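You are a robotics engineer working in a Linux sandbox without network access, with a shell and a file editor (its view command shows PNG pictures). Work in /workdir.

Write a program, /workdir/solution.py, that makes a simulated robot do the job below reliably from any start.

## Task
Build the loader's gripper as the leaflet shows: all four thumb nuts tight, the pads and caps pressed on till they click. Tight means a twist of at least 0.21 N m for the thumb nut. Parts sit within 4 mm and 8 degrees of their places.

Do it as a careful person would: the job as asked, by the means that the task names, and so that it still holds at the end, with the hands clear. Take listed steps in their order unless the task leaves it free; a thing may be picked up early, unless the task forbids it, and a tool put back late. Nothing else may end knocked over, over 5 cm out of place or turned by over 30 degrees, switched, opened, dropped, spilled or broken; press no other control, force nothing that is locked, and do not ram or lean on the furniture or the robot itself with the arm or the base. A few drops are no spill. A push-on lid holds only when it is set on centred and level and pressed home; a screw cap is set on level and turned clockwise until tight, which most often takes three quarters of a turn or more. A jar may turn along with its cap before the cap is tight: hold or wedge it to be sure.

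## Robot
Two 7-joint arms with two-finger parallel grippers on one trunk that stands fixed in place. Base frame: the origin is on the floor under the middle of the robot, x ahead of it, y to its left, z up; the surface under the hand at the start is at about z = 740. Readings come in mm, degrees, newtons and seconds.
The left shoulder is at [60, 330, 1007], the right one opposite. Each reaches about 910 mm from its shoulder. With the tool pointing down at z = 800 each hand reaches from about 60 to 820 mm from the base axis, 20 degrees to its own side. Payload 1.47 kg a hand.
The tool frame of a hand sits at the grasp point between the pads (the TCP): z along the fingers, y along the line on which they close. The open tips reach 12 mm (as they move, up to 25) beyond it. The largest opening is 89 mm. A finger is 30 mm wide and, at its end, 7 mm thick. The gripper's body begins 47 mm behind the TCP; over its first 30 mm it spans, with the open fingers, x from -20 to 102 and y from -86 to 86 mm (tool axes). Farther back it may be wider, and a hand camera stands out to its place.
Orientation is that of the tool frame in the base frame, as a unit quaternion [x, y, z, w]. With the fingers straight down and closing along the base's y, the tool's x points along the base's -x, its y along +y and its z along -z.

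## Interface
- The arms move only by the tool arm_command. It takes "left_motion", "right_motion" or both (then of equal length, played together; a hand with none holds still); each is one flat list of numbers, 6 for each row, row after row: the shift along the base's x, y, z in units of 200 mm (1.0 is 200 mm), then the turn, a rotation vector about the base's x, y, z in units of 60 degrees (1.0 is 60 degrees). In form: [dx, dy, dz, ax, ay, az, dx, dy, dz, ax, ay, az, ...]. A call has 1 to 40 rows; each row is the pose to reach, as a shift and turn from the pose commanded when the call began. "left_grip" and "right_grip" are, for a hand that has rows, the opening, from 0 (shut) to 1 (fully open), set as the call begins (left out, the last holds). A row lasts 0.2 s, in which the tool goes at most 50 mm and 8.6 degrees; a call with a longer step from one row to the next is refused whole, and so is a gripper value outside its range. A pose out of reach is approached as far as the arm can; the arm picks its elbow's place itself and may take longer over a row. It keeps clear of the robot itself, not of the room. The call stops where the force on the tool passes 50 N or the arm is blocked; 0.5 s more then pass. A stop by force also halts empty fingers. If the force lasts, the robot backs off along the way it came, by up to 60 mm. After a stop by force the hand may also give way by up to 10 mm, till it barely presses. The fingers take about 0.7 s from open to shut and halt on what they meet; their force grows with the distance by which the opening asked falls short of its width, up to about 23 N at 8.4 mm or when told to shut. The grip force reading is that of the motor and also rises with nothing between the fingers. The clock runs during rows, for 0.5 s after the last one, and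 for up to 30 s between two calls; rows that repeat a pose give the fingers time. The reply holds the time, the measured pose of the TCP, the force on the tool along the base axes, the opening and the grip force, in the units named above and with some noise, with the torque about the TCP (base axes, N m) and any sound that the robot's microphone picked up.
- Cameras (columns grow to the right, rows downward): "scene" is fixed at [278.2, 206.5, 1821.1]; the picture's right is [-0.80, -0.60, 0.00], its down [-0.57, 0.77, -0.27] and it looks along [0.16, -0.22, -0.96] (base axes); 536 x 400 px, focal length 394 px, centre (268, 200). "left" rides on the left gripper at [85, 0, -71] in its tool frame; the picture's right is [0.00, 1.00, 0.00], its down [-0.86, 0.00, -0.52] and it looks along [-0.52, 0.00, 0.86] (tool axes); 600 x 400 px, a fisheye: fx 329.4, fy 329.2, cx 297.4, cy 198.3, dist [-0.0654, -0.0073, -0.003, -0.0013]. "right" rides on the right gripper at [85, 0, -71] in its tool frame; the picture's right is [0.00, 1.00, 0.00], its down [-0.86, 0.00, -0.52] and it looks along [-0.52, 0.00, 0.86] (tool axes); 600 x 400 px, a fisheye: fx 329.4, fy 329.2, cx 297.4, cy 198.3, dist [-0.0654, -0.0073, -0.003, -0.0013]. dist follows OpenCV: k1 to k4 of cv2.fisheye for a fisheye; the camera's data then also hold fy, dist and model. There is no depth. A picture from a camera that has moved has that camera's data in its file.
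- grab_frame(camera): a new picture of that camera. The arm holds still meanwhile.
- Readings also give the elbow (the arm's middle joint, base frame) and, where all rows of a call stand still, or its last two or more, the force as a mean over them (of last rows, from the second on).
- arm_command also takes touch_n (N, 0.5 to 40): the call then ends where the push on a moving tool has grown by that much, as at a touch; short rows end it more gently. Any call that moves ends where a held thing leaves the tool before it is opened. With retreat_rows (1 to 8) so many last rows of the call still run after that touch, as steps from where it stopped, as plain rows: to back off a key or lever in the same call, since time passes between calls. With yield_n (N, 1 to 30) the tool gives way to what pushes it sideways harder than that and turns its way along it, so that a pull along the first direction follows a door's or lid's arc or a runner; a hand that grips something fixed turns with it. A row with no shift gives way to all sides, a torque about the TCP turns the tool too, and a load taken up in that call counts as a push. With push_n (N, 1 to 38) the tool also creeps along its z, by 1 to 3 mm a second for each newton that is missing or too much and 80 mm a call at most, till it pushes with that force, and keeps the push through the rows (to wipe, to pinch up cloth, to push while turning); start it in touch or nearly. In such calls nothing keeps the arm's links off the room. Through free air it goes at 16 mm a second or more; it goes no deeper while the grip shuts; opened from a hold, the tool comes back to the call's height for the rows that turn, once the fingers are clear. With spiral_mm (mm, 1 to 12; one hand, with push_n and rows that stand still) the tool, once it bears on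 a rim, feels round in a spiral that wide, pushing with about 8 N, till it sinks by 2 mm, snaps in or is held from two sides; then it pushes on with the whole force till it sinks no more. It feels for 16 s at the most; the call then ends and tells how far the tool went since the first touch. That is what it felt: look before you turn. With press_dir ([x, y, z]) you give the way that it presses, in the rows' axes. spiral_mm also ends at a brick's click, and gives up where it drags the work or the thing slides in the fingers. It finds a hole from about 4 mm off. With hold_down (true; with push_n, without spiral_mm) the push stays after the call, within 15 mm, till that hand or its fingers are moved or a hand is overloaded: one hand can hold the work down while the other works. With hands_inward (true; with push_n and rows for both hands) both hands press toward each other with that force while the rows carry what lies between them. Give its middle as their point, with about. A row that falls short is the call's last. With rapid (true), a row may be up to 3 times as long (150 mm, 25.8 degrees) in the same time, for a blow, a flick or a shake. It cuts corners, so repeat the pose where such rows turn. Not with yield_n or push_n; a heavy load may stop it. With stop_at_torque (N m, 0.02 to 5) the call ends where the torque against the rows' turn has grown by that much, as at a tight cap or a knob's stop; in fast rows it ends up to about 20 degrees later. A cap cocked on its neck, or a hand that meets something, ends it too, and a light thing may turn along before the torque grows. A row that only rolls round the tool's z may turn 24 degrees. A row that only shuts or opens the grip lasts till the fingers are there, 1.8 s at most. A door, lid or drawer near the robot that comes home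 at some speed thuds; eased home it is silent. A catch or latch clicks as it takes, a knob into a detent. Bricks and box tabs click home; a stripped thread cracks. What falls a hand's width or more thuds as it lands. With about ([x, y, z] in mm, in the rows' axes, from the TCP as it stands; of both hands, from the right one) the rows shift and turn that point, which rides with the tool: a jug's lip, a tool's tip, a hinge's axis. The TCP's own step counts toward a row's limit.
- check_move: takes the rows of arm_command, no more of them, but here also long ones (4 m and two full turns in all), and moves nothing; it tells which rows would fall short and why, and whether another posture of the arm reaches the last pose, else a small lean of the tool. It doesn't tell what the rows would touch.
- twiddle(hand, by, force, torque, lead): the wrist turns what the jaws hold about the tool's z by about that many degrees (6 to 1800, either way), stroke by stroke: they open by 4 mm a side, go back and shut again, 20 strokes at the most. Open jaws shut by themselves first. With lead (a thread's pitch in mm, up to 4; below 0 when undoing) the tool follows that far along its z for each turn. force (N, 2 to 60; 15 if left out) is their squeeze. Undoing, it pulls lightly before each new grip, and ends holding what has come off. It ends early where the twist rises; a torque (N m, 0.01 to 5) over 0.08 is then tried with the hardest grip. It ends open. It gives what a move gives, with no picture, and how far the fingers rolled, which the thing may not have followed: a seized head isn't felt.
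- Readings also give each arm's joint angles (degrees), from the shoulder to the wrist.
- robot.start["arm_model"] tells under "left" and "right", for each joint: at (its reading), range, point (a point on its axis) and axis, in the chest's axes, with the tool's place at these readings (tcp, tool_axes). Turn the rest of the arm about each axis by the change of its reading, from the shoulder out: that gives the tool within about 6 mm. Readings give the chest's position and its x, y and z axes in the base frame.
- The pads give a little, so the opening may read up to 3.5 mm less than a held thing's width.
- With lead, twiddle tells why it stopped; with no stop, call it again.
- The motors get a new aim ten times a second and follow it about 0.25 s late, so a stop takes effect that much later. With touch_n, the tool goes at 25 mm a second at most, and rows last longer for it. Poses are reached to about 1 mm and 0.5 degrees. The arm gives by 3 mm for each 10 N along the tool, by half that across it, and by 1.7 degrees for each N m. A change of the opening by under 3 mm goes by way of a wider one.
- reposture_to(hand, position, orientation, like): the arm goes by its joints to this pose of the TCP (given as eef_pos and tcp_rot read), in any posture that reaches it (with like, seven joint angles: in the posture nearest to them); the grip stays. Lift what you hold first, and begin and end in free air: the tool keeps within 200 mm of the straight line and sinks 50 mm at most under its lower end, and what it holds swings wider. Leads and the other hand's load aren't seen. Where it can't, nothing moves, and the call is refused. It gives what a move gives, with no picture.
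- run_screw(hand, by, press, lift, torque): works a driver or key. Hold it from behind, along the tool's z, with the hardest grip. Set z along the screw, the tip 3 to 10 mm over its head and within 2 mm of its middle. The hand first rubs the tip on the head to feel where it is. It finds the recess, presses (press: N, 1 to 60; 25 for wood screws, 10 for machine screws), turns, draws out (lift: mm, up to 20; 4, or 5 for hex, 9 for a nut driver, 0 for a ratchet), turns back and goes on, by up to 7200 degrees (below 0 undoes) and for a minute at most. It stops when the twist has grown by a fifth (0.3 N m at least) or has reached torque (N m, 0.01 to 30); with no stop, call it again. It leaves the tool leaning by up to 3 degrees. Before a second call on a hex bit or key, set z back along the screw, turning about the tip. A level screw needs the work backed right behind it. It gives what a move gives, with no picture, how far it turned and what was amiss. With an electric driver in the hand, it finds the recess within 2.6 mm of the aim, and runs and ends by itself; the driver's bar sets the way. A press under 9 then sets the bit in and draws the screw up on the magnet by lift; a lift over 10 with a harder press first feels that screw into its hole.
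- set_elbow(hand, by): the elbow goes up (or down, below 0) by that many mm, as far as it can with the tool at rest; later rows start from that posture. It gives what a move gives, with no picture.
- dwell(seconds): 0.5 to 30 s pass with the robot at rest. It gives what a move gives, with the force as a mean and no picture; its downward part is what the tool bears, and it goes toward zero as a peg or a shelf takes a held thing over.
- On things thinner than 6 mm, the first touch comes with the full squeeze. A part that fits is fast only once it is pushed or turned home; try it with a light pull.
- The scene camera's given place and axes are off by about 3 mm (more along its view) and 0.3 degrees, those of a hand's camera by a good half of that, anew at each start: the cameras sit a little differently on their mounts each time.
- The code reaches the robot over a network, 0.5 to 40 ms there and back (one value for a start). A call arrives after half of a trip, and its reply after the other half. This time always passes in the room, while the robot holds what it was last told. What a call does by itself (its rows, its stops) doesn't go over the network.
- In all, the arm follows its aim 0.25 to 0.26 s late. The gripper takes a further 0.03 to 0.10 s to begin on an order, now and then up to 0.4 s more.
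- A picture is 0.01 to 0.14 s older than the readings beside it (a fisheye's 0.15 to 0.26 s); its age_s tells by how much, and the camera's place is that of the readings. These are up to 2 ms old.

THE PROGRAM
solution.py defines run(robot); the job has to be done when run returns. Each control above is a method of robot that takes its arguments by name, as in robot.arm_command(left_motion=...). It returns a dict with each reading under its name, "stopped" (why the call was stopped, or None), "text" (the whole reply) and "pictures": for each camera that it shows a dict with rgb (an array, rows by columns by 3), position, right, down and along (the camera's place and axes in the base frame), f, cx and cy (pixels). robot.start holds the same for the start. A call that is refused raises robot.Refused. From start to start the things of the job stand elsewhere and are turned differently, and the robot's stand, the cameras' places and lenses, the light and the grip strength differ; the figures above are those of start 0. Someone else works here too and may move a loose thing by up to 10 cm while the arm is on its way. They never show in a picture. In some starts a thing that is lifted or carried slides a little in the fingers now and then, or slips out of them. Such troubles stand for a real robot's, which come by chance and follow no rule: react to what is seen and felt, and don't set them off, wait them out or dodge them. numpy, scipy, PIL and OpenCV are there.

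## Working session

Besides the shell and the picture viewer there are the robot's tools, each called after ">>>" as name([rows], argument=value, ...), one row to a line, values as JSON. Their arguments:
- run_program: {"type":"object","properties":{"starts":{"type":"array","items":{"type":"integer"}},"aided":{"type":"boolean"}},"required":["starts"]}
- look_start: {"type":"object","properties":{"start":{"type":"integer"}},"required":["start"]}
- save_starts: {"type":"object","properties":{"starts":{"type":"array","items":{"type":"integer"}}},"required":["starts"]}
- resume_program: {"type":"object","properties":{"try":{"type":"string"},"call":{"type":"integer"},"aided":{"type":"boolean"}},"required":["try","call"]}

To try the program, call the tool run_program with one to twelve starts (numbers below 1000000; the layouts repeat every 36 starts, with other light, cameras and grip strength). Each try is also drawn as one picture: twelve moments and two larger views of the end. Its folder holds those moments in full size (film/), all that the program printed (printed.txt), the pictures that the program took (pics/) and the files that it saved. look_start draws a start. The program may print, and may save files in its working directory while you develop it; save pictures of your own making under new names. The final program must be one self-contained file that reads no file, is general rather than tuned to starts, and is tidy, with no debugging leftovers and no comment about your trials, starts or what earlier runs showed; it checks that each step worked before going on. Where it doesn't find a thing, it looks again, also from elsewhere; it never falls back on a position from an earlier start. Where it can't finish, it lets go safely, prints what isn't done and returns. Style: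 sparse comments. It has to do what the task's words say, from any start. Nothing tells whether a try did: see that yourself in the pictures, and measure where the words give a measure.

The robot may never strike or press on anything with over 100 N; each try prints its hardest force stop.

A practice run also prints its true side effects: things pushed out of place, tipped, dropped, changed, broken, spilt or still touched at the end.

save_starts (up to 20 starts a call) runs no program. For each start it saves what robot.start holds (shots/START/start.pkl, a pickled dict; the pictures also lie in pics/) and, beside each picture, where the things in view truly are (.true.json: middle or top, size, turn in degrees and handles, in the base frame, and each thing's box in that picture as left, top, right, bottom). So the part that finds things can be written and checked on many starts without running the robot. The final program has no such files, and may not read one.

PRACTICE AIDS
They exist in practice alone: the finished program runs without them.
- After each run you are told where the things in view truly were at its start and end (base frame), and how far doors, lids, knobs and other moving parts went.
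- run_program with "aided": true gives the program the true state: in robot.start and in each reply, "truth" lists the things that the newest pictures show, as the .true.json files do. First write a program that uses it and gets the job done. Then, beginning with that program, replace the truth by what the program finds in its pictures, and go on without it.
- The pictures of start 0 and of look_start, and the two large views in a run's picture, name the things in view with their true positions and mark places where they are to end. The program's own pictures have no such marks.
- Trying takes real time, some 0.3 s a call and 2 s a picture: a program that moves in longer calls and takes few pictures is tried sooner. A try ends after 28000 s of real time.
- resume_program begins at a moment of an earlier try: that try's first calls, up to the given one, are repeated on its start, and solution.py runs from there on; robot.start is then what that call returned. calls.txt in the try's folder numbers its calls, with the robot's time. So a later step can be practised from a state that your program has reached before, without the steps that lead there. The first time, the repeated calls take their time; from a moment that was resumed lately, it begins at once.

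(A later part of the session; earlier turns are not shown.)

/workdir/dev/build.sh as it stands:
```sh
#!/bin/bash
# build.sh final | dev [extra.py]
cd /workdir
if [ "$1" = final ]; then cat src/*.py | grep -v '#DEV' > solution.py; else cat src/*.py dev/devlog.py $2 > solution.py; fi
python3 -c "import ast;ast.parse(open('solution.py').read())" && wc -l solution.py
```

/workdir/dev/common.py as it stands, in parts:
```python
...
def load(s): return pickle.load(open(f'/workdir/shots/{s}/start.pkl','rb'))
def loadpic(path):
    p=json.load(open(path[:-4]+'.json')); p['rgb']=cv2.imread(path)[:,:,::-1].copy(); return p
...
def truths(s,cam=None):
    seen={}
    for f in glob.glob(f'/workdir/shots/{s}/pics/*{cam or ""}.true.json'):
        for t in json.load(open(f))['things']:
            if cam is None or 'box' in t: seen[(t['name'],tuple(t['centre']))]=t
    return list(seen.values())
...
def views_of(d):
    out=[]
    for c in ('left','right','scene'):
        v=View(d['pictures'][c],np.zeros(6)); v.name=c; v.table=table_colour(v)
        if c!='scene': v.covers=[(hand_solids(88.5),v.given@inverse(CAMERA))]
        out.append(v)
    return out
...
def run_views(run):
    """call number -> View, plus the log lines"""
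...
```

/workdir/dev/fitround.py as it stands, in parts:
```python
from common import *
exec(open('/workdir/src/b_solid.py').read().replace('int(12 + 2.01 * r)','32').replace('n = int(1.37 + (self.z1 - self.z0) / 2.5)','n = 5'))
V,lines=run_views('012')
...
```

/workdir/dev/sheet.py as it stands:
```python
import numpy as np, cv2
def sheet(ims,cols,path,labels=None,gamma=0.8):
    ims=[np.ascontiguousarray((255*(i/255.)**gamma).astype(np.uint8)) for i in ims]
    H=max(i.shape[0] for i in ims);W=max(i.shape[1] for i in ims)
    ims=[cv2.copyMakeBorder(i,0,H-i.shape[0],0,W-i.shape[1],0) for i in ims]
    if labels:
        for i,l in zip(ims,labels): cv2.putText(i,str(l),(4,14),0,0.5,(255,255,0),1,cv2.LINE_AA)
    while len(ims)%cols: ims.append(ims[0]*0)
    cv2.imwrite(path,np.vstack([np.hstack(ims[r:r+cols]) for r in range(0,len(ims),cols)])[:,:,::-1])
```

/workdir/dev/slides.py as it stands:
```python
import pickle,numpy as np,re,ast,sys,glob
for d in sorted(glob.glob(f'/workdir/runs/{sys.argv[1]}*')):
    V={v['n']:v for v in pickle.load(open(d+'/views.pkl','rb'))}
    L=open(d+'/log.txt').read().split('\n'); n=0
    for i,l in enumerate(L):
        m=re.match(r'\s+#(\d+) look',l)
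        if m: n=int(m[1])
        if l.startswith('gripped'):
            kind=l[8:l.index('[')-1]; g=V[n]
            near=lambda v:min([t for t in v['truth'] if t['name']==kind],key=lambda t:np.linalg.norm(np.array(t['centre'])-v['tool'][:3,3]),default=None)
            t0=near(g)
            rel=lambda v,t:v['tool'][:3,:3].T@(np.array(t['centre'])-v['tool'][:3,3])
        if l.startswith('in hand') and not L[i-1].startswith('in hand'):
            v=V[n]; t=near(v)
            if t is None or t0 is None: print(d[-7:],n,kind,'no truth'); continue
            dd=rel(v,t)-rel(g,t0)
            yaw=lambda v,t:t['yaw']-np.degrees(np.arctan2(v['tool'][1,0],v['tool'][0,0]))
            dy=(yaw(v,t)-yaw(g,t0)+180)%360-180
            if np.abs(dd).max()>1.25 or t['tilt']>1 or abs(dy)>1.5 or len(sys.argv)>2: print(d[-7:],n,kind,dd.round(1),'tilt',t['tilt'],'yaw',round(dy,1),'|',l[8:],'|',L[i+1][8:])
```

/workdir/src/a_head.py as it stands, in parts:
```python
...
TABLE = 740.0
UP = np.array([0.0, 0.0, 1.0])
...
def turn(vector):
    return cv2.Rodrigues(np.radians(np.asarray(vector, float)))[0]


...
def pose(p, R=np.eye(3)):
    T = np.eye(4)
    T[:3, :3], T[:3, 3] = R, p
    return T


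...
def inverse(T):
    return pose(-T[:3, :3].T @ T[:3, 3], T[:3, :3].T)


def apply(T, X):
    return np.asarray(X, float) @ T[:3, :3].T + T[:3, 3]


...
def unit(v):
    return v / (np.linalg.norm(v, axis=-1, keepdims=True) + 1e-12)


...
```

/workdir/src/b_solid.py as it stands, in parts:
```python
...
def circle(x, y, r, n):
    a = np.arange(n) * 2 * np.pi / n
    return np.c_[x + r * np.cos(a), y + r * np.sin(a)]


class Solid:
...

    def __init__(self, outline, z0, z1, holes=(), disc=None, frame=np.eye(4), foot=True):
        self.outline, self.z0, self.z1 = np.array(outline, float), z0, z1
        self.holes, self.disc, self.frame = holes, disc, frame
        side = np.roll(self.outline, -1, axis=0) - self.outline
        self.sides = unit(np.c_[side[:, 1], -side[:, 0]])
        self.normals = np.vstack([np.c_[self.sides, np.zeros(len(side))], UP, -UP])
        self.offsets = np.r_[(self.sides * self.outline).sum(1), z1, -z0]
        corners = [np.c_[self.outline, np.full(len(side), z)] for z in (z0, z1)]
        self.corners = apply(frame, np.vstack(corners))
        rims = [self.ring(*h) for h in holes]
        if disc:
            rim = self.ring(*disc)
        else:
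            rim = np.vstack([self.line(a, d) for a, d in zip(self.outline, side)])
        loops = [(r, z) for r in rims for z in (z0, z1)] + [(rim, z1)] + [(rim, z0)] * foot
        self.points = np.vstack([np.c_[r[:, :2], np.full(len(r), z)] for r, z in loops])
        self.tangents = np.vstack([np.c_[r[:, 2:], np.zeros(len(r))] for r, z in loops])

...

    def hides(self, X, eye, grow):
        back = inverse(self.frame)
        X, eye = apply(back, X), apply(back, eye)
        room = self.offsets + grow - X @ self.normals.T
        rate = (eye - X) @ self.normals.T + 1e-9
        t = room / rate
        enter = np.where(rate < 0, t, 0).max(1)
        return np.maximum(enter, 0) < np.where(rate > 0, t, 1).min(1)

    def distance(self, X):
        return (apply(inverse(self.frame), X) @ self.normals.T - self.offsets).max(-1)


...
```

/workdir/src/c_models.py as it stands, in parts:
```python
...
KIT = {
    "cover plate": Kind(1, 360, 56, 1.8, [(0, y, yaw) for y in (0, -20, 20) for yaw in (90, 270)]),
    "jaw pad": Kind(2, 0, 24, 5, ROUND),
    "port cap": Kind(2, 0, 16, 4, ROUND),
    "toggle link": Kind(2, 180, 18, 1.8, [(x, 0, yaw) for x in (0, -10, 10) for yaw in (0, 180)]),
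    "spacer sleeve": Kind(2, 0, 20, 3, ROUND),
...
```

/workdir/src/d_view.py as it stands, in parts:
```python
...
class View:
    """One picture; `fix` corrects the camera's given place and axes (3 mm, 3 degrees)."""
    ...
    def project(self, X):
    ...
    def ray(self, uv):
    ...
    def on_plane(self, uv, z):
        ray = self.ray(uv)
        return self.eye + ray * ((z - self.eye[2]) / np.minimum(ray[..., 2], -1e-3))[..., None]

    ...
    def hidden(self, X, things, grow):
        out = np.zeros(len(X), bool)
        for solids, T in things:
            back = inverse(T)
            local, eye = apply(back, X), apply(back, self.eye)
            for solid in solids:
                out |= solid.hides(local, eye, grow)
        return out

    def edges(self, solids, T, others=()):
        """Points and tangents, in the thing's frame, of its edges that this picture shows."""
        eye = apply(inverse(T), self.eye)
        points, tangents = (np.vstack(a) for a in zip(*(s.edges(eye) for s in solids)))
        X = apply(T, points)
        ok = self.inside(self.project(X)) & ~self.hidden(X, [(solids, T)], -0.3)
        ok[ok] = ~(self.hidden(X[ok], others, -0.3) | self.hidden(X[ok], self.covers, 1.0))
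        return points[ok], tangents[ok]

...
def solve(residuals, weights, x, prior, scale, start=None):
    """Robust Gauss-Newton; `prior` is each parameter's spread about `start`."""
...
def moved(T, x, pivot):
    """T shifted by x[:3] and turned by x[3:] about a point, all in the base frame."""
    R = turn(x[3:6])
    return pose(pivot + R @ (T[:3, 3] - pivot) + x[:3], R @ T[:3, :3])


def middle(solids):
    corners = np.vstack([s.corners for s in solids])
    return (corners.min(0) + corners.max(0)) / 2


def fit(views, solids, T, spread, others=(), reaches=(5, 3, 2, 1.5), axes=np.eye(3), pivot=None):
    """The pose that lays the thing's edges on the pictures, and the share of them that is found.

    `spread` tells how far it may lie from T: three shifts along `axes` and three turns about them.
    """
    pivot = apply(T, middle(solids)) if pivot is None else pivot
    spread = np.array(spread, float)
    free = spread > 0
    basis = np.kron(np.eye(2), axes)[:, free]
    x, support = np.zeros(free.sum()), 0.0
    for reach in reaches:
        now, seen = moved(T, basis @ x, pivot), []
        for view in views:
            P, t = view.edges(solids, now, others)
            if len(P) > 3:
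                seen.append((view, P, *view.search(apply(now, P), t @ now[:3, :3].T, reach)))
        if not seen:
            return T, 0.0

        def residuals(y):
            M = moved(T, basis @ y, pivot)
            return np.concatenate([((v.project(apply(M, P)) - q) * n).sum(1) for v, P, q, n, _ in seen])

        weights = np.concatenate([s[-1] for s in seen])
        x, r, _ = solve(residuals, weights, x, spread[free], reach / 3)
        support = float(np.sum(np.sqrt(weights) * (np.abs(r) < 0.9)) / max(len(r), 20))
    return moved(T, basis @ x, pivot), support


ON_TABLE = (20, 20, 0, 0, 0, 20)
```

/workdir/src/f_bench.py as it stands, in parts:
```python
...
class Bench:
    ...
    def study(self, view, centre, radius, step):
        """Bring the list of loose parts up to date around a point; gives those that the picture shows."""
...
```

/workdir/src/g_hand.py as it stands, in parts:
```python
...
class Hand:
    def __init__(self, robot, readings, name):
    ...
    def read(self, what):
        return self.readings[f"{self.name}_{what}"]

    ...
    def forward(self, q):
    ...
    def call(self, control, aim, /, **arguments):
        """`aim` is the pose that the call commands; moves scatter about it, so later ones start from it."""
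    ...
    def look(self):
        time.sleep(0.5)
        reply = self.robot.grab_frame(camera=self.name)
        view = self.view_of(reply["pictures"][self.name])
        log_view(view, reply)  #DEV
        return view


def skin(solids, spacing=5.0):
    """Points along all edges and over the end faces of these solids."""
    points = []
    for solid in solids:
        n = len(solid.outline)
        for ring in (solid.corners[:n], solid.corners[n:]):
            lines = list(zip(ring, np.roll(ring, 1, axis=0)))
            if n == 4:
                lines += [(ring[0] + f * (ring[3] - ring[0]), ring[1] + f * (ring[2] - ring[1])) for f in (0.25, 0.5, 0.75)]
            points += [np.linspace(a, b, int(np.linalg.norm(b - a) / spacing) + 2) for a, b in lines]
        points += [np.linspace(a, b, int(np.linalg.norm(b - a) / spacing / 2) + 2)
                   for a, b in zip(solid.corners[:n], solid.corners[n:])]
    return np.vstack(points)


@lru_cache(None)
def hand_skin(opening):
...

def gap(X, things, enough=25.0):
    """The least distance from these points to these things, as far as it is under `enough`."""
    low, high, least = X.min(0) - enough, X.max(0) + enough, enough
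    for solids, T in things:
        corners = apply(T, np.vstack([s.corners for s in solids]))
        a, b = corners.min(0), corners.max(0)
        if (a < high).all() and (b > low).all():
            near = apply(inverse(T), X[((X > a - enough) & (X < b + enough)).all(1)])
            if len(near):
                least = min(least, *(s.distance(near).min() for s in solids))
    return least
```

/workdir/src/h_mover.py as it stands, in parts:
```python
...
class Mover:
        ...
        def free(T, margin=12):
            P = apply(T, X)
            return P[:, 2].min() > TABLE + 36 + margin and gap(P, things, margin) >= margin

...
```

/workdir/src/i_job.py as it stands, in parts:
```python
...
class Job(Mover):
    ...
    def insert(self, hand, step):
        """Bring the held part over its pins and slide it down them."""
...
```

```bash
cd /workdir && python3 - <<'E'
import pickle,numpy as np,cv2
for s in range(20):
    d=pickle.load(open(f'shots/{s}/start.pkl','rb'))
    print(s,[np.round(d[k]).astype(int).tolist() for k in ('right_eef_pos','right_joint angles','right_elbow','left_eef_pos')], round(d['left_joint angles'][2]))
im=cv2.imread('runs/014_start8/film.png'); print(im.shape)
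E
ls runs/014_start8/film | head -20; cat runs/014_start8/calls.txt | cut -c1-300
```

```text
0 [[397, -238, 1074], [76, -39, -43, 122, -25, 89, -139], [60, -488, 1260], [386, 63, 1082]] 2
1 [[406, -221, 1056], [78, -36, -45, 123, -25, 84, -139], [68, -477, 1267], [374, 117, 1098]] -15
2 [[355, -164, 1101], [64, -30, -25, 120, -12, 88, -138], [33, -436, 1283], [359, 157, 1107]] -23
3 [[329, -213, 1127], [46, -36, -14, 121, -8, 94, -146], [-20, -433, 1274], [451, 102, 1032]] 2
4 [[378, -102, 1103], [47, -17, -10, 112, -3, 85, -142], [46, -360, 1303], [391, 248, 1111]] -6
5 [[271, -534, 1124], [-42, -34, -2, 122, -1, 92, 137], [-32, -249, 1280], [431, 168, 1072]] -14
6 [[432, -282, 1028], [40, -23, -28, 127, -11, 74, -163], [20, -394, 1294], [376, 109, 1110]] -13
7 [[361, -151, 1127], [64, -26, -25, 113, -11, 91, -138], [41, -419, 1293], [428, 176, 1079]] -14
8 [[373, -118, 1114], [54, -20, -16, 112, -5, 87, -141], [43, -380, 1297], [414, 206, 1054]] -44
9 [[373, -118, 1113], [56, -20, -17, 112, -6, 87, -140], [44, -378, 1300], [357, 160, 1104]] -23
10 [[401, -231, 1064], [76, -38, -44, 123, -25, 86, -139], [61, -482, 1265], [358, 158, 1088]] -24
11 [[406, -222, 1089], [78, -35, -44, 118, -23, 89, -139], [68, -473, 1270], [428, 175, 1048]] -14
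12 [[430, -170, 1041], [82, -24, -49, 119, -19, 78, -140], [84, -426, 1290], [426, 180, 1068]] -14
13 [[467, -417, 1076], [-64, -18, 44, 112, 13, 82, 157], [71, -265, 1298], [455, 86, 1044]] 3
14 [[361, -290, 1121], [52, -39, -28, 120, -17, 95, -152], [-11, -461, 1264], [446, 125, 1052]] -23
15 [[423, -189, 1034], [81, -29, -49, 123, -22, 78, -139], [82, -446, 1280], [437, 153, 1044]] -13
16 [[414, -208, 1065], [62, -26, -34, 121, -14, 81, -147], [45, -424, 1289], [352, 173, 1104]] -23
17 [[388, -252, 1076], [74, -41, -41, 124, -26, 90, -140], [46, -498, 1252], [447, 119, 1045]] -22
18 [[406, -221, 1101], [79, -34, -43, 115, -23, 91, -140], [68, -470, 1269], [429, 173, 1069]] -14
19 [[361, -151, 1127], [64, -26, -25, 113, -11, 91, -138], [41, -419, 1291], [458, 295, 1054]] -52
(1000, 1280, 3)
00_0s.png
01_0s.png
02_0s.png
03_5s.png
04_5s.png
05_5s.png
06_5s.png
07_5s.png
08_5s.png
09_5s.png
10_5s.png
11_5s.png
1 5.5 s reposture_to
```

View /workdir/runs/014_start8/film.png

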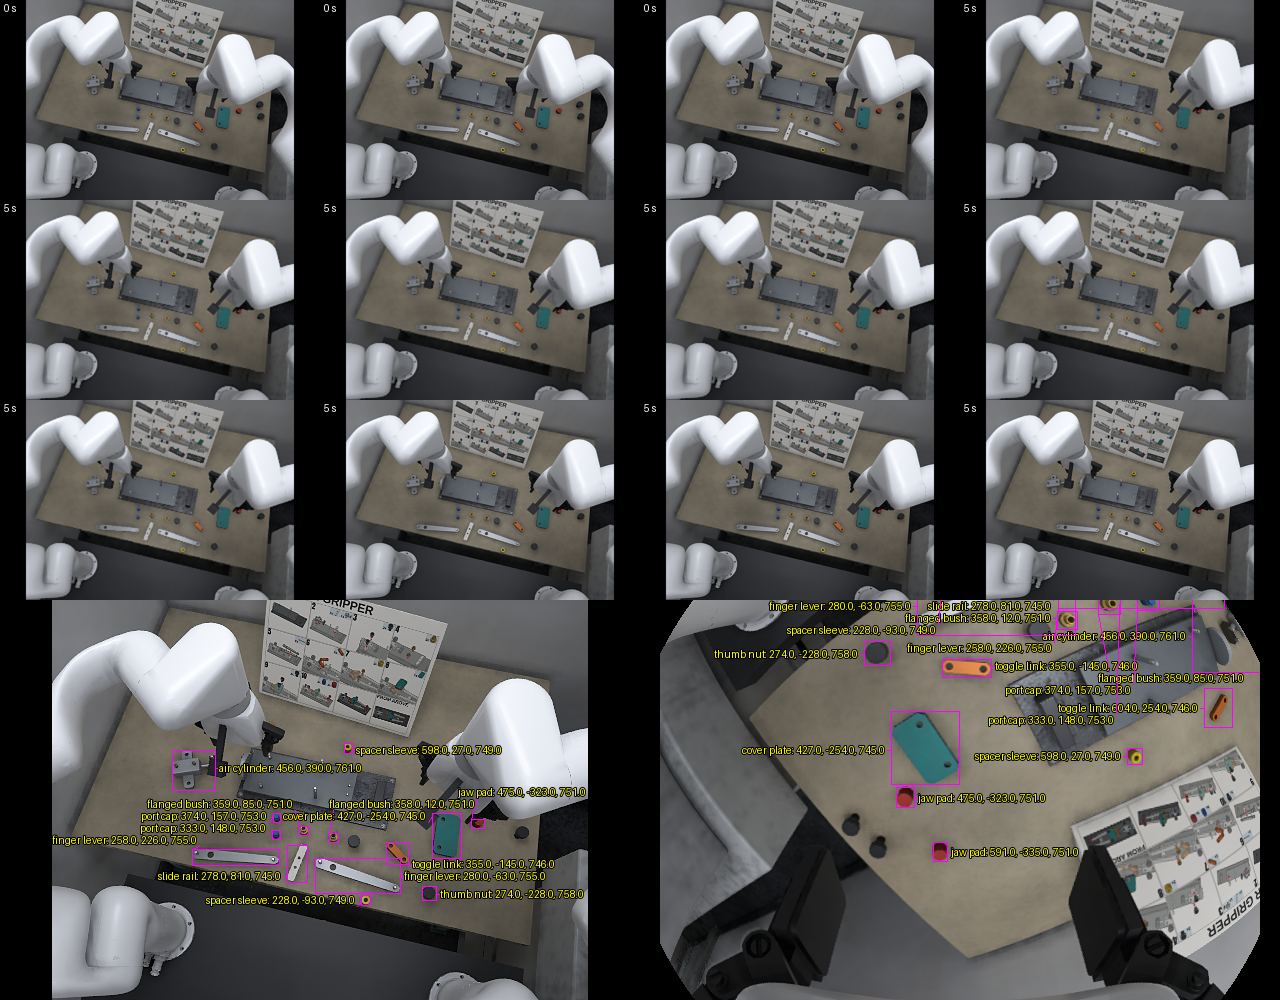

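```bash
cd /workdir && cat > dev/x5.py <<'E'


def run(robot):
    job = Mover(robot)
    L, R = job.hands
    def toward(p, target):
        z = unit(np.array(target, float) - p); y = unit(np.cross(UP, z)); x = np.cross(y, z)
        return pose(p, np.c_[x, y, z]) @ pose([0, 0, 0], turn([0, 31, 0]))
    for p, t in (([520, 150, 1150], [100, -520, 1250]), ([620, -20, 1250], [100, -520, 1250]), ([350, 250, 1350], [100, -520, 1250])):
        T = toward(np.array(p, float), t)
        try:
            L.call("reposture_to", T, hand="left", position=T[:3, 3].tolist(), orientation=Rotation.from_matrix(T[:3, :3]).as_quat().tolist())
            L.look()
        except Trouble as e: print(e)
    robot.grab_frame(camera="scene")
E
dev/build.sh dev dev/x5.py
```

```text
1349 solution.py
```

>>> run_program(starts=[8])

```text
start 8: the program ran to its end; ended at 8 s after 6 calls; force stops 0; side effects: none; picture: runs/015_start8/film.png
truly, at the start (base frame, mm): air cylinder middle [456.0, 390.0, 761.0], turned -68.0 degrees; slide rail middle [278.0, 81.0, 745.0], turned -98.0 degrees; flanged bush middle [358.0, 12.0, 751.0], turned -70.0 degrees; finger lever middle [258.0, 226.0, 755.0], turned -82.0 degrees; toggle link middle [604.0, 254.0, 746.0], turned -63.0 degrees; spacer sleeve middle [598.0, 27.0, 749.0], turned 173.0 degrees; flanged bush middle [359.0, 85.0, 751.0], turned 106.0 degrees; finger lever middle [280.0, -63.0, 755.0], turned -96.0 degrees; toggle link middle [355.0, -145.0, 746.0], turned 55.0 degrees; spacer sleeve middle [228.0, -93.0, 749.0], turned -168.0 degrees; cover plate middle [427.0, -254.0, 745.0], turned 90.0 degrees; jaw pad middle [591.0, -335.0, 751.0], turned -98.0 degrees; port cap middle [374.0, 157.0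, 753.0], turned 19.0 degrees; jaw pad middle [475.0, -323.0, 751.0], turned 153.0 degrees; port cap middle [333.0, 148.0, 753.0], turned 171.0 degrees; thumb nut middle [274.0, -228.0, 758.0], turned 85.0 degrees
truly, at the end (base frame, mm): air cylinder middle [456.0, 390.0, 761.0], turned -68.0 degrees; slide rail middle [278.0, 81.0, 745.0], turned -98.0 degrees; flanged bush middle [358.0, 12.0, 751.0], turned -70.0 degrees; finger lever middle [258.0, 226.0, 755.0], turned -82.0 degrees; toggle link middle [604.0, 254.0, 746.0], turned -63.0 degrees; spacer sleeve middle [598.0, 27.0, 749.0], turned 173.0 degrees; flanged bush middle [359.0, 85.0, 751.0], turned 106.0 degrees; finger lever middle [280.0, -63.0, 755.0], turned -96.0 degrees; toggle link middle [355.0, -145.0, 746.0], turned 55.0 degrees; spacer sleeve middle [228.0, -93.0, 749.0], turned -168.0 degrees; cover plate middle [427.0, -254.0, 745.0], turned 90.0 degrees; jaw pad middle [591.0, -335.0, 751.0], turned -98.0 degrees; port cap middle [374.0, 157.0, 753.0], turned 19.0 degrees; jaw pad middle [475.0, -323.0, 751.0], turned 153.0 degrees; port cap middle [333.0, 148.0, 753.0], turned 171.0 degrees; thumb nut middle [274.0, -228.0, 758.0], turned 85.0 degrees
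reposture_to was refused: it found no way there; nothing moved
```

```bash
cd /workdir && ls runs/015_start8/pics/*.png; cd dev; python3 - <<'E'
import cv2,glob
from sheet import sheet
fs=sorted(glob.glob('/workdir/runs/015_start8/pics/*.png'))
ims=[cv2.imread(f)[:,:,::-1] for f in fs if '000_' not in f]
sheet(ims,2,'/workdir/v/a.png',None,0.7)
E
```

```text
runs/015_start8/pics/000_left.png
runs/015_start8/pics/000_right.png
runs/015_start8/pics/000_scene.png
runs/015_start8/pics/002_left.png
runs/015_start8/pics/006_left.png
runs/015_start8/pics/007_scene.png
```

View /workdir/v/a.png

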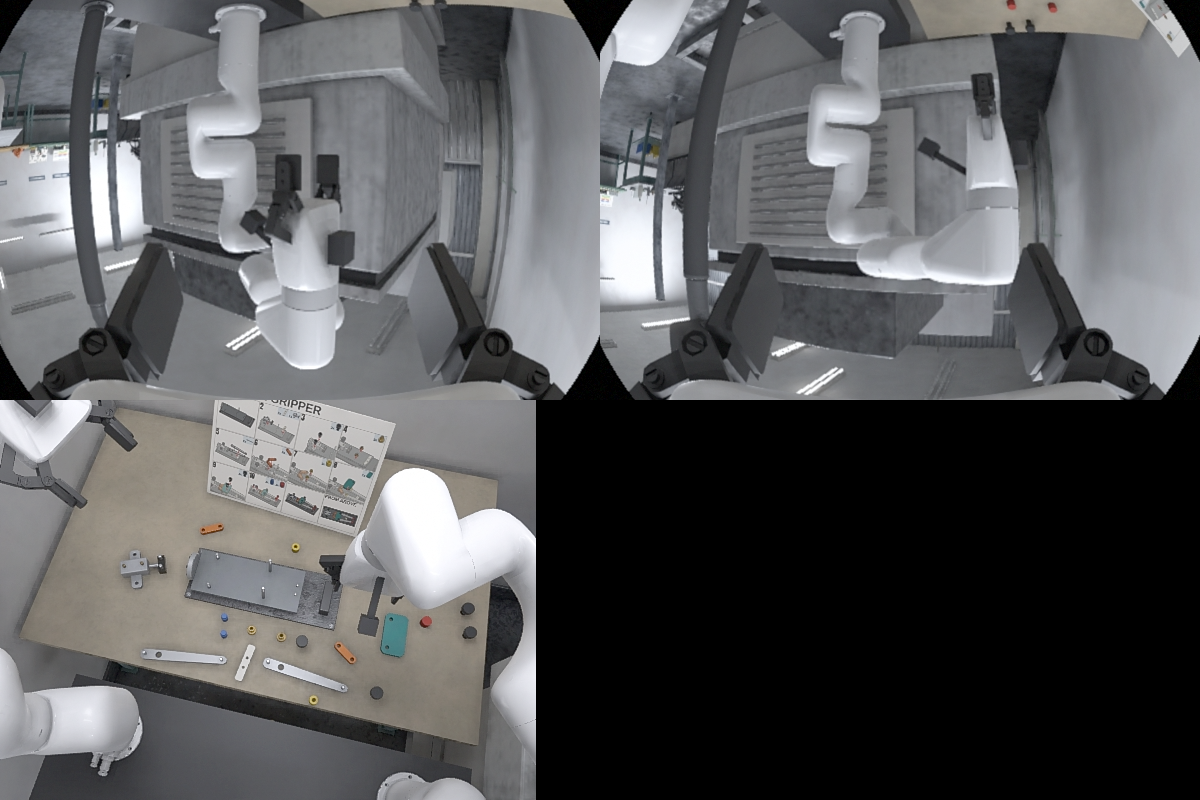

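```bash
cd /workdir/dev && cat > /tmp/t.py <<'E'
from common import *
A,B,S=[View(loadpic(f'/workdir/runs/015_start8/pics/{n}.png'),np.zeros(6)) for n in ('002_left','006_left','007_scene')]
def tri(pairs):
    H=np.zeros((3,3));b=np.zeros(3)
    for v,uv in pairs:
        r=v.ray(np.array(uv,float)); P=np.eye(3)-np.outer(r,r); H+=P; b+=P@v.eye
    X=np.linalg.solve(H,b); return X.round(),[np.linalg.norm(v.project(X)-uv).round(1) for v,uv in pairs]
for a,b in (((162,118),(142,137)),((312,98),(305,108)),((168,232),(136,243)),((392,72),(398,87)),((143,115),(119,137)),((145,226),(112,245))): print(tri([(A,a),(B,b)]))
d=load(8); h=Hand(type('R',(),dict(start=d))(),dict(d),'right')
q=np.array(d['right_joint angles']); T,P,ax=h.forward(q); print(P.round(),ax.round(2),h.wrist_back,h.span)
ims=[]
for v in (A,B,S):
    im=cv2.resize(v.rgb,None,fx=1.4,fy=1.4)
    for p,r in [(P[3],45),(P[5],45),(P[1],45)]+[(P[3]+s*ax[3]*70,45) for s in (1,-1)]+[(P[5]+s*ax[5]*60,40) for s in (1,-1)]:
        uv=v.project(p)*1.4; cv2.circle(im,tuple(uv.astype(int)),int(1.4*v.focal[0]*r/np.linalg.norm(p-v.eye)),(255,0,0),1)
    ims.append(im)
sheet(ims[1:],2,'/workdir/v/a.png',None,0.8)
E
python3 -c "import sys;sys.path.insert(0,'.');exec(open('/tmp/t.py').read())"
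```

```text
(array([-583., -557.,  928.]), [np.float64(0.5), np.float64(0.5)])
(array([ 115., -570.,  929.]), [np.float64(3.0), np.float64(2.7)])
(array([-462., -469., 1367.]), [np.float64(4.7), np.float64(5.1)])
(array([ 397., -455.,  922.]), [np.float64(5.8), np.float64(4.7)])
(array([-762., -568.,  893.]), [np.float64(1.0), np.float64(1.1)])
(array([-636., -479., 1375.]), [np.float64(1.2), np.float64(1.4)])
[[  60. -330. 1007.]
 [  60. -330. 1007.]
 [   3. -410. 1283.]
 [  42. -380. 1300.]
 [ 315. -166. 1361.]
 [ 315. -166. 1361.]
 [ 373. -118. 1264.]] [[ 0.    0.    1.  ]
 [-0.81  0.58  0.  ]
 [-0.19 -0.27  0.94]
 [-0.63  0.77  0.09]
 [ 0.77  0.63 -0.05]
 [-0.63  0.77  0.  ]
 [-0.   -0.   -1.  ]] 246.79999999999995 648.8348015261593
```

View /workdir/v/a.png

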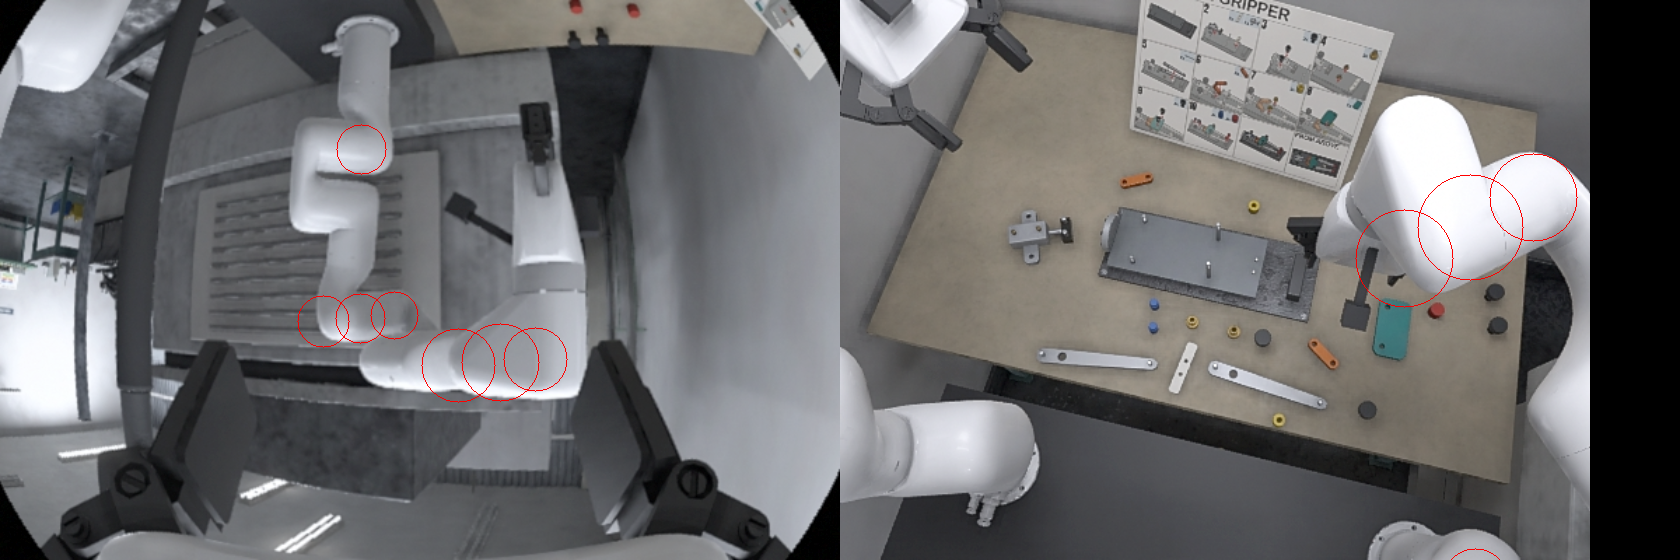

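```bash
cd /workdir/dev && cat > /tmp/t.py <<'E'
from common import *
for d in sorted(glob.glob('/workdir/runs/014*'))[:7]:
    L=[l for l in open(d+'/log.txt') if 'j3/7' in l]; last={}; o=[]
    for l in L:
        m=re.match(r'\s+#(\d+) t=\S+ (\w) (\w+) .*-> (\[.*?\]) .*j3/7 \[(-?[\d.]+)',l); h=m[2]; j=float(m[5]); p=np.round(eval(m[4])).astype(int)
        if h in last and abs(j-last[h][0])>22 and m[3]=='arm_': o.append(f'{h}{last[h][1][:2]}>{p[:2]}:{j:.0f}')
        last[h]=(j,p)
    print(d[-7:],*o)
A=[]
for s in range(20):
    B=pickle.load(open(f'/tmp/bench{s}.pkl','rb'))[0] if os.path.exists(f'/tmp/bench{s}.pkl') else None
    ts=truths(s); f=[t for t in ts if t['name'] not in KIT]
    if B is None:
        V=views_of(load(s)); Bn=Bench(V)
        for v in V: Bn.study(v,Bn.base[:3,3],600,2.0)
        pickle.dump((Bn.base,Bn.leaflet,[(p.kind,p.T) for p in Bn.loose]),open(f'/tmp/bench{s}.pkl','wb')); B=Bn.base
    P=np.array([apply(inverse(B),t['centre']) for t in ts if t['name'] in KIT]); A.append(P); print(s,B[:2,3].round(),end='; ')
A=np.vstack(A); print(); print(A.min(0).round(),A.max(0).round()); print(A[A[:,0]>440][:,:2].round().tolist())
E
python3 -c "import sys;sys.path.insert(0,'.');exec(open('/tmp/t.py').read())"
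```

```text
_start0 l[666 314]>[576  99]:23 r[ 664 -403]>[ 704 -126]:26 r[ 709 -352]>[655 -76]:29 r[655 -76]>[534 112]:51
_start1 r[ 643 -251]>[ 624 -169]:27 r[ 624 -169]>[589 -90]:56
start10 r[ 426 -523]>[600 -96]:21
start11
start12 r[ 517 -518]>[ 630 -227]:28 r[ 630 -227]>[564  61]:51 r[ 327 -464]>[ 508 -196]:26
start13 r[ 693 -483]>[ 685 -172]:30
_start2 l[675 342]>[687  50]:-22
0 [575. -25.]; 1 [573. -27.]; 2 [622. -27.]; 3 [526.  26.]; 4 [522. -76.]; 5 [623. -76.]; 6 [625.  24.]; 7 [574. -23.]; 8 [472.  73.]; 9 [628.  23.]; 10 [574. -26.]; 11 [573. -27.]; 12 [524. -76.]; 13 [525. -77.]; 14 [677. -27.]; 15 [574. -27.]; 16 [526.  25.]; 17 [527. -75.]; 18 [675. -26.]; 19 [626.  23.]; 
[-498. -244.    5.] [509. 259.  21.]
[[458.0, 176.0], [440.0, -4.0], [456.0, -85.0], [489.0, -112.0], [509.0, -92.0], [498.0, -144.0], [500.0, -176.0], [442.0, -7.0], [461.0, -197.0], [464.0, -77.0], [443.0, 80.0], [456.0, 100.0], [454.0, 4.0], [467.0, -152.0]]
```

```bash
cd /workdir && for f in runs/014*/log.txt; do grep -n -B3 "NATURAL" $f | grep -E "arm_|repo" | cut -c1-200 | sed -E "s/F \[.*M \[[^]]*\]//" ; done; grep -c "^gripped" runs/014*/log.txt | tr '\n' ' ' | sed 's/runs.014_//g; s/.log.txt//g'; python3 dev/slides.py 014 | grep -v "thumb nut" | cut -c1-170
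```

```text
402-  #327 t=638.2 l arm_ {'left_motion': ([0.0, 0.0, 80.0, 0.0, 0.0, 0.0], 3)} -> [510.8, 263.6, 845.3]  w 21.6 j3/7 [1.3, -111.5]  
403-  #328 t=640.2 l arm_ {'left_motion': ([98.4, -282.2, 36.7, -2.0, -1.1, 52.3], 12)} -> [588.7, 134.6, 870.6]  w 0.1 j3/7 [3.3, -73.8] stopped in row 8 (left
349-  #245 t=533.7 r arm_ {'right_motion': ([0.0, 0.0, 60.0, 0.0, 0.0, 0.0], 2)} -> [635.7, -331.4, 847.8]  w 27.4 j3/7 [-2.6, 119.1]  
350-  #246 t=537.2 r arm_ {'right_motion': ([-17.8, 198.9, 20.3, -0.1, 2.1, 149.8], 20)} -> [632.3, -195.4, 861.5]  w 0.3 j3/7 [17.7, 38.7] stopped in row 15 (r
609-  #476 t=993.5 r arm_ {'right_motion': ([0.0, 0.0, 60.0, 0.0, 0.0, 0.0], 2)} -> [327.5, -537.4, 828.5]  w 20.0 j3/7 [-1.8, 112.5]  
610-  #477 t=996.4 r arm_ {'right_motion': ([159.2, 327.0, 47.4, -0.9, -0.3, 56.3], 16)} -> [465.9, -351.5, 859.7]  w 0.0 j3/7 [14.6, 110.2] stopped in row 12 
636-  #502 t=992.2 r arm_ {'right_motion': ([0.0, 0.0, 60.0, 0.0, 0.0, 0.0], 2)} -> [474.5, -441.3, 847.9]  w 28.0 j3/7 [-1.3, 104.9]  
637-  #503 t=996.7 r arm_ {'right_motion': ([132.8, 202.6, 34.4, -0.3, -2.4, 146.7], 20)} -> [608.0, -237.4, 881.5]  w 0.0 j3/7 [19.7, -12.9]  {'heard': 'thud'
start0:17 start1:11 start10:14 start11:10 start12:17 start13:18 start2:16 start3:16 start5:10 start7:19 start8:0 start9:7 _start0 31 slide rail [0.6 1.6 0.5] tilt 0 yaw -0.2 | [-0.11, 0.03, 0.02] [-0.0, 0.04, -0.03] 0.97 | [-0.28, 0.04, 0.26] [-0.02, -0.06, -0.04] 0.97
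_start2 46 air cylinder [0.4 0.9 3.9] tilt 1 yaw 0.1 | [-0.04, 0.0, -0.01] [-0.04, -0.02, -0.08] 0.36 | [0.02, 0.01, -0.11] [-0.08, -0.0, -0.07] 0.38
_start7 49 air cylinder [ 0.3  1.6 -0.5] tilt 0 yaw 0.0 | [-0.09, 0.01, 0.03] [0.0, -0.2, 0.03] 0.72 | [-0.21, 0.0, 0.24] [0.02, -0.25, 0.02] 0.72
_start7 100 flanged bush [-0.7  0.3 -0.3] tilt 0 yaw -2.3 | [0.0, -0.08, 0.0] [0.01, 0.03, 0.0] 0.72 | [-0.23, -0.09, 0.59] [0.06, 1.18, -0.0] 0.72
_start7 116 flanged bush [ 0.6 -0.1  2.2] tilt 0 yaw -0.2 | [1.69, -0.33, 0.05] [0.0, 0.01, 0.0] 0.54 | [-0.27, -0.31, 3.1] [0.02, 0.74, 0.0] 0.73Traceback (most recent call last):
  File "/workdir/dev/slides.py", line 3, in <module>
    V={v['n']:v for v in pickle.load(open(d+'/views.pkl','rb'))}
                                     ~~~~^^^^^^^^^^^^^^^^^^^^^
FileNotFoundError: [Errno 2] No such file or directory: '/workdir/runs/014_start8/views.pkl'
```

```bash
cd /workdir && python3 - <<'E'
import glob,collections
S=collections.defaultdict(list)
for f in sorted(glob.glob('runs/01[234]*/log.txt')):
    cur=None
    for l in open(f):
        if l.startswith('gripped'): cur=[]; S[l[8:l.index('[')-1]].append(cur)
        if l.startswith('SEAT'): cur.append('%.1f'%float(l.split()[-1]))
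        if l.startswith('PRESS'): cur.append('P%.1f%s'%(float(l.split()[1]),l.split()[2][0]))
        if 'spiral_mm' in l: cur.append('@')
for k,v in S.items(): print(k,':',' | '.join(' '.join(c[:6]) for c in v if c))
E
grep -h "^done finger" runs/01[34]*/log.txt | awk '{print $4,$5,$7,$8}' | tr '\n' ';'; grep -h "^done" runs/01[34]*/log.txt | awk '{k=$2; s[k]=s[k]" "$NF} END{for(k in s) print k":"s[k]}'
```

```text
[-0.37, 36.94, -4.86 0.86;[0.75, -35.38, 4.97 0.96;[1.35, 36.09, -4.94 0.96;[-0.92, -35.89, 3.81 0.42;[0.34, 36.62, -4.92 0.87;[-0.47, -35.04, 4.78 0.87;[-0.34, 36.82, -5.07 0.89;[-0.59, -36.14, 5.16 0.88;[0.15, 37.32, -5.03 0.91;[0.09, -35.61, 4.9 0.84;[1.03, 36.36, -5.39 0.97;[0.75, -36.04, 4.95 0.99;[0.12, 36.57, -4.64 0.86;[0.79, -35.77, 4.84 0.96;[0.69, 36.42, -5.08 0.98;[-1.13, -35.91, 4.88 0.9;spacer: 0.74 0.6 0.69 0.71 0.67 0.66 0.57 0.71
finger: 0.86 0.96 0.96 0.42 0.87 0.87 0.89 0.88 0.91 0.84 0.97 0.99 0.86 0.96 0.98 0.9
air: 0.68 0.71 0.72 0.7 0.79 0.75 0.64 0.74 0.62 0.76 0.74
jaw: 0.64 0.28 0.51 0.51
flanged: 0.62 0.59 0.55 0.51 0.54 0.51 0.56 0.54 0.68 0.63 0.61 0.52 0.58 0.59 0.67 0.68 0.61 0.54 0.64 0.67
thumb: 0.63 0.79 0.58 0.77 0.74 0.71 0.86 0.82 0.8 0.86 0.67 0.75 0.25 0.3 0.27 0.24 0.33 0.38 0.29 0.3 0.23 0.19 0.37 0.29
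port: 0.71 0.58 0.83 0.72
toggle: 0.86 0.89 0.81 0.87 0.85 0.88 0.9 0.9
cover: 0.59 0.83
slide: 0.92 0.88 0.88 0.96 0.91 0.87 0.93 0.87 0.9 0.85 0.88 0.86 0.88Traceback (most recent call last):
  File "<stdin>", line 7, in <module>
AttributeError: 'NoneType' object has no attribute 'append'
```

```bash
cd /workdir && cat > dev/seats.py <<'E'
import glob,collections,sys
S=collections.defaultdict(list)
for f in sorted(glob.glob(f'/workdir/runs/{sys.argv[1]}*/log.txt')):
    cur=[]
    for l in open(f):
        if l.startswith('gripped'): cur=[]; S[l[8:l.index('[')-1]].append(cur)
        if l.startswith('SEAT'): cur.append('%.1f'%float(l.split()[-1]))
        if l.startswith('PRESS'): cur.append('P%.1f%s'%(float(l.split()[1]),l.split()[2][0]))
        if 'spiral_mm' in l: cur.append('@')
for k,v in S.items(): print(k,':',' | '.join(' '.join(c[:7]) for c in v if c))
E
python3 dev/seats.py "01[234]"
```

```text
slide rail : 0.2 | -0.3 | 0.4 | 0.6 | -0.3 | -0.3 | 0.5 | -0.1 | 0.2 | 0.3 | 0.2 | 0.1 | 6.3 -0.2
air cylinder : -0.2 | -0.6 | -0.1 | -0.5 | 0.0 | -0.3 | -0.4 | -0.0 | 3.6 3.8 @ 3.5 @ 2.6 @ | -0.2 | -0.5
thumb nut : 7.7 | 7.5 | 8.1 | 7.7 | 8.0 | 8.5 | 7.9 | 8.1 | 7.2 | 7.8 | 8.3 | 7.7 | 7.9 | 7.8 | 8.1 | 8.3 | 7.8 | 10.6 10.6 @ 8.9 | 7.5 | 7.7 | 7.6 | 7.9 | 8.1 | 7.7
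flanged bush : 2.8 2.8 @ 2.3 @ 2.1 @ | -0.4 | -0.3 | -0.1 | -0.4 | 0.3 | -0.3 | -0.2 | -0.5 | -0.1 | -0.1 | -0.3 | 0.1 | -0.3 | 0.1 | -0.4 | -0.5 | -0.1 | 0.0 | 0.1 | 64.9 2.2 2.2 @ -1.7
finger lever : 0.1 | 0.1 | 9.0 -0.3 | 11.0 11.0 @ -0.4 | 0.2 | 0.4 | 10.5 0.1 | 0.3 | 0.1 | 0.3 | 11.1 11.2 @ 0.2 | 0.1 | 0.2 | -0.1 | 0.1 | 0.6
toggle link : 2.0 2.0 @ 2.5 @ 2.5 @ | 0.3 | 0.6 | 0.2 | 15.2 15.1 @ -0.2 | 0.4 | -0.2 | 0.1 | 0.3
spacer sleeve : 0.8 | 1.0 | 0.8 | 0.8 | 27.0 0.9 | 0.6 | 0.9 | 0.9
cover plate : 0.5 | 0.8
port cap : 0.9 P0.7F P-0.1T | 0.9 P0.8F P-1.2T | 1.0 P0.8F P-0.1T | 0.8 P0.7F P-0.0T
jaw pad : 0.1 | 11.5 11.6 @ 11.3 @ 10.1 10.5 | 6.3 5.8 P5.7F P5.3F P5.4F | -0.1 | 0.2
```

```bash
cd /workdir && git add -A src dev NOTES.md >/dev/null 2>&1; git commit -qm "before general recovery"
python3 - <<'E'
s=open('src/b_solid.py').read()
s=s.replace('''    def __init__(self, outline, z0, z1, holes=(), disc=None, frame=np.eye(4), foot=True):''','''    def __init__(self, outline, z0, z1, holes=(), disc=None, frame=np.eye(4), socket=0.0):''')
s=s.replace('''        loops = [(r, z) for r in rims for z in (z0, z1)] + [(rim, z1)] + [(rim, z0)] * foot
''','''        loops = [(r, z) for r in rims + [rim] for z in (z0, z1)] + ([(self.ring(0, 0, socket), z0)] if socket else [])
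''')
s=s.replace('''    def hides(self, X, eye, grow):
        back = inverse(self.frame)
        X, eye = apply(back, X), apply(back, eye)
        room = self.offsets + grow - X @ self.normals.T
        rate = (eye - X) @ self.normals.T + 1e-9
        t = room / rate
        enter = np.where(rate < 0, t, 0).max(1)
        return np.maximum(enter, 0) < np.where(rate > 0, t, 1).min(1)
''','''    def crossing(self, A, B, grow=0.0):
        """How far along the way from A to B the solid begins (0 to 1); inf where the way misses it."""
        back = inverse(self.frame)
        A, B = apply(back, A), apply(back, B)
        rate = (B - A) @ self.normals.T + 1e-9
        t = (self.offsets + grow - A @ self.normals.T) / rate
        enter = np.maximum(np.where(rate < 0, t, 0).max(-1), 0)
        return np.where(enter < np.minimum(np.where(rate > 0, t, 1).min(-1), 1), enter, np.inf)
''')
s+='''

def middle(solids):
    corners = np.vstack([s.corners for s in solids])
    return (corners.min(0) + corners.max(0)) / 2


def skin(solids, spacing=5.0):
    """Points along all edges and over the end faces of these solids."""
    points = []
    for solid in solids:
        n = len(solid.outline)
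        for ring in (solid.corners[:n], solid.corners[n:]):
            lines = list(zip(ring, np.roll(ring, 1, axis=0)))
            if n == 4:
                lines += [(ring[0] + f * (ring[3] - ring[0]), ring[1] + f * (ring[2] - ring[1])) for f in (0.25, 0.5, 0.75)]
            points += [np.linspace(a, b, int(np.linalg.norm(b - a) / spacing) + 1, endpoint=False) for a, b in lines]
        points += [np.linspace(a, b, int(np.linalg.norm(b - a) / spacing / 2) + 2)[1:-1]
                   for a, b in zip(solid.corners[:n], solid.corners[n:])]
    return np.vstack(points)


def distances(X, things, enough=25.0):
    """Each point's distance from these things, as far as it is under `enough`."""
    low, high, out = X.min(0) - enough, X.max(0) + enough, np.full(len(X), float(enough))
    for solids, T in things:
        for solid in solids:
            corners = apply(T, solid.corners)
            a, b = corners.min(0), corners.max(0)
            if (a < high).all() and (b > low).all():
                near = np.flatnonzero(((X > a - enough) & (X < b + enough)).all(1))
                out[near] = np.minimum(out[near], solid.distance(apply(inverse(T), X[near])))
    return out


def gap(X, things, enough=25.0):
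    return float(distances(X, things, enough).min())
'''
open('src/b_solid.py','w').write(s)

s=open('src/g_hand.py').read()
a=s.index('def skin(solids'); b=s.index('@lru_cache'); s=s[:a]+s[b:]
a=s.index('\n\ndef gap('); s=s[:a]
open('src/g_hand.py','w').write(s)

s=open('src/d_view.py').read()
a=s.index('def middle('); b=s.index('def fit('); s=s[:a]+s[b:]
s=s.replace("out |= solid.hides(local, eye, grow)","out |= solid.crossing(local, eye, grow) < 1")
s=s.replace('''    def edges(self, solids, T, others=()):''','''    def trace(self, things):
        """For each pixel: the point that it shows, and on which of the things (-1: on the table's plane)."""
        h, w = self.rgb.shape[:2]
        ends = self.on_plane(np.dstack(np.meshgrid(np.arange(w), np.arange(h))), TABLE)
        share, which = np.ones((h, w)), np.full((h, w), -1)
        for i, (solids, T) in enumerate(things):
            for solid in solids:
                uv = self.project(apply(T, solid.points @ solid.frame[:3, :3].T + solid.frame[:3, 3]))
                a, b = (np.clip(c, 0, [w, h]).astype(int) for c in (uv.min(0) - 25, uv.max(0) + 25))
                box = np.s_[a[1]:b[1], a[0]:b[0]]
                t = solid.crossing(apply(inverse(T), self.eye), apply(inverse(T), ends[box]))
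                which[box][t < share[box]] = i
                share[box] = np.minimum(share[box], t)
        return self.eye + share[..., None] * (ends - self.eye), which

    def edges(self, solids, T, others=()):''')
s=s.replace('''    """The pose that lays the thing's edges on the pictures, and the share of them that is found.
''','''    """The pose that lays the thing's edges on the pictures, the share of them that is found, and their number.
''')
s=s.replace("x, support = np.zeros(free.sum()), 0.0","x = np.zeros(free.sum())").replace("            return T, 0.0\n","            return Fit(T, 0.0, 0)\n")
s=s.replace('''        support = float(np.sum(np.sqrt(weights) * (np.abs(r) < 0.9)) / max(len(r), 20))
    return moved(T, basis @ x, pivot), support
''','''    return Fit(moved(T, basis @ x, pivot), float(np.sum(np.sqrt(weights) * (np.abs(r) < 0.9)) / max(len(r), 20)), len(r))


def best_fit(views, solids, starts, *settings, **more):
    return max((fit(views, solids, T, *settings, **more) for T in starts), key=lambda hit: hit.support)
''')
s=s.replace('''def fit(views''','''Fit = namedtuple("Fit", "T support count")


def fit(views''',1)
open('src/d_view.py','w').write(s)
E
cd dev; cat > /tmp/t.py <<'E'
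from common import *
ims=[];L=[]
for run,kinds in (('014_start0',['jaw pad','port cap']),('014_start11',['thumb nut','flanged bush']),('014_start12',['jaw pad','thumb nut']),('014_start7',['jaw pad']),('014_start9',['jaw pad','thumb nut'])):
    V,lines=run_views(run)
    for x in pickle.load(open(V.dir+'/drops.pkl','rb')):
        t=x['truth']
        if t and x['kind'] in kinds and t['tilt']>45 and len(ims)<24:
            for n in x['close'][:2]:
                v=V[n]; uv=v.project(np.array(t['centre'])); ims.append(cv2.resize(cv2.getRectSubPix(v.rgb,(100,100),tuple(uv)),None,fx=2,fy=2,interpolation=cv2.INTER_CUBIC)); L.append(f"{x['kind'].split()[1]} {t['tilt']}")
sheet(ims,8,'/workdir/v/a.png',L)
V,lines=run_views('014_start13'); x=pickle.load(open(V.dir+'/drops.pkl','rb'))[6]
sheet([V[n].rgb for n in x['now']],2,'/workdir/v/b.png')
E
python3 -c "import sys;sys.path.insert(0,'.');exec(open('/tmp/t.py').read())"
```

```text
bash: git: command not found
```

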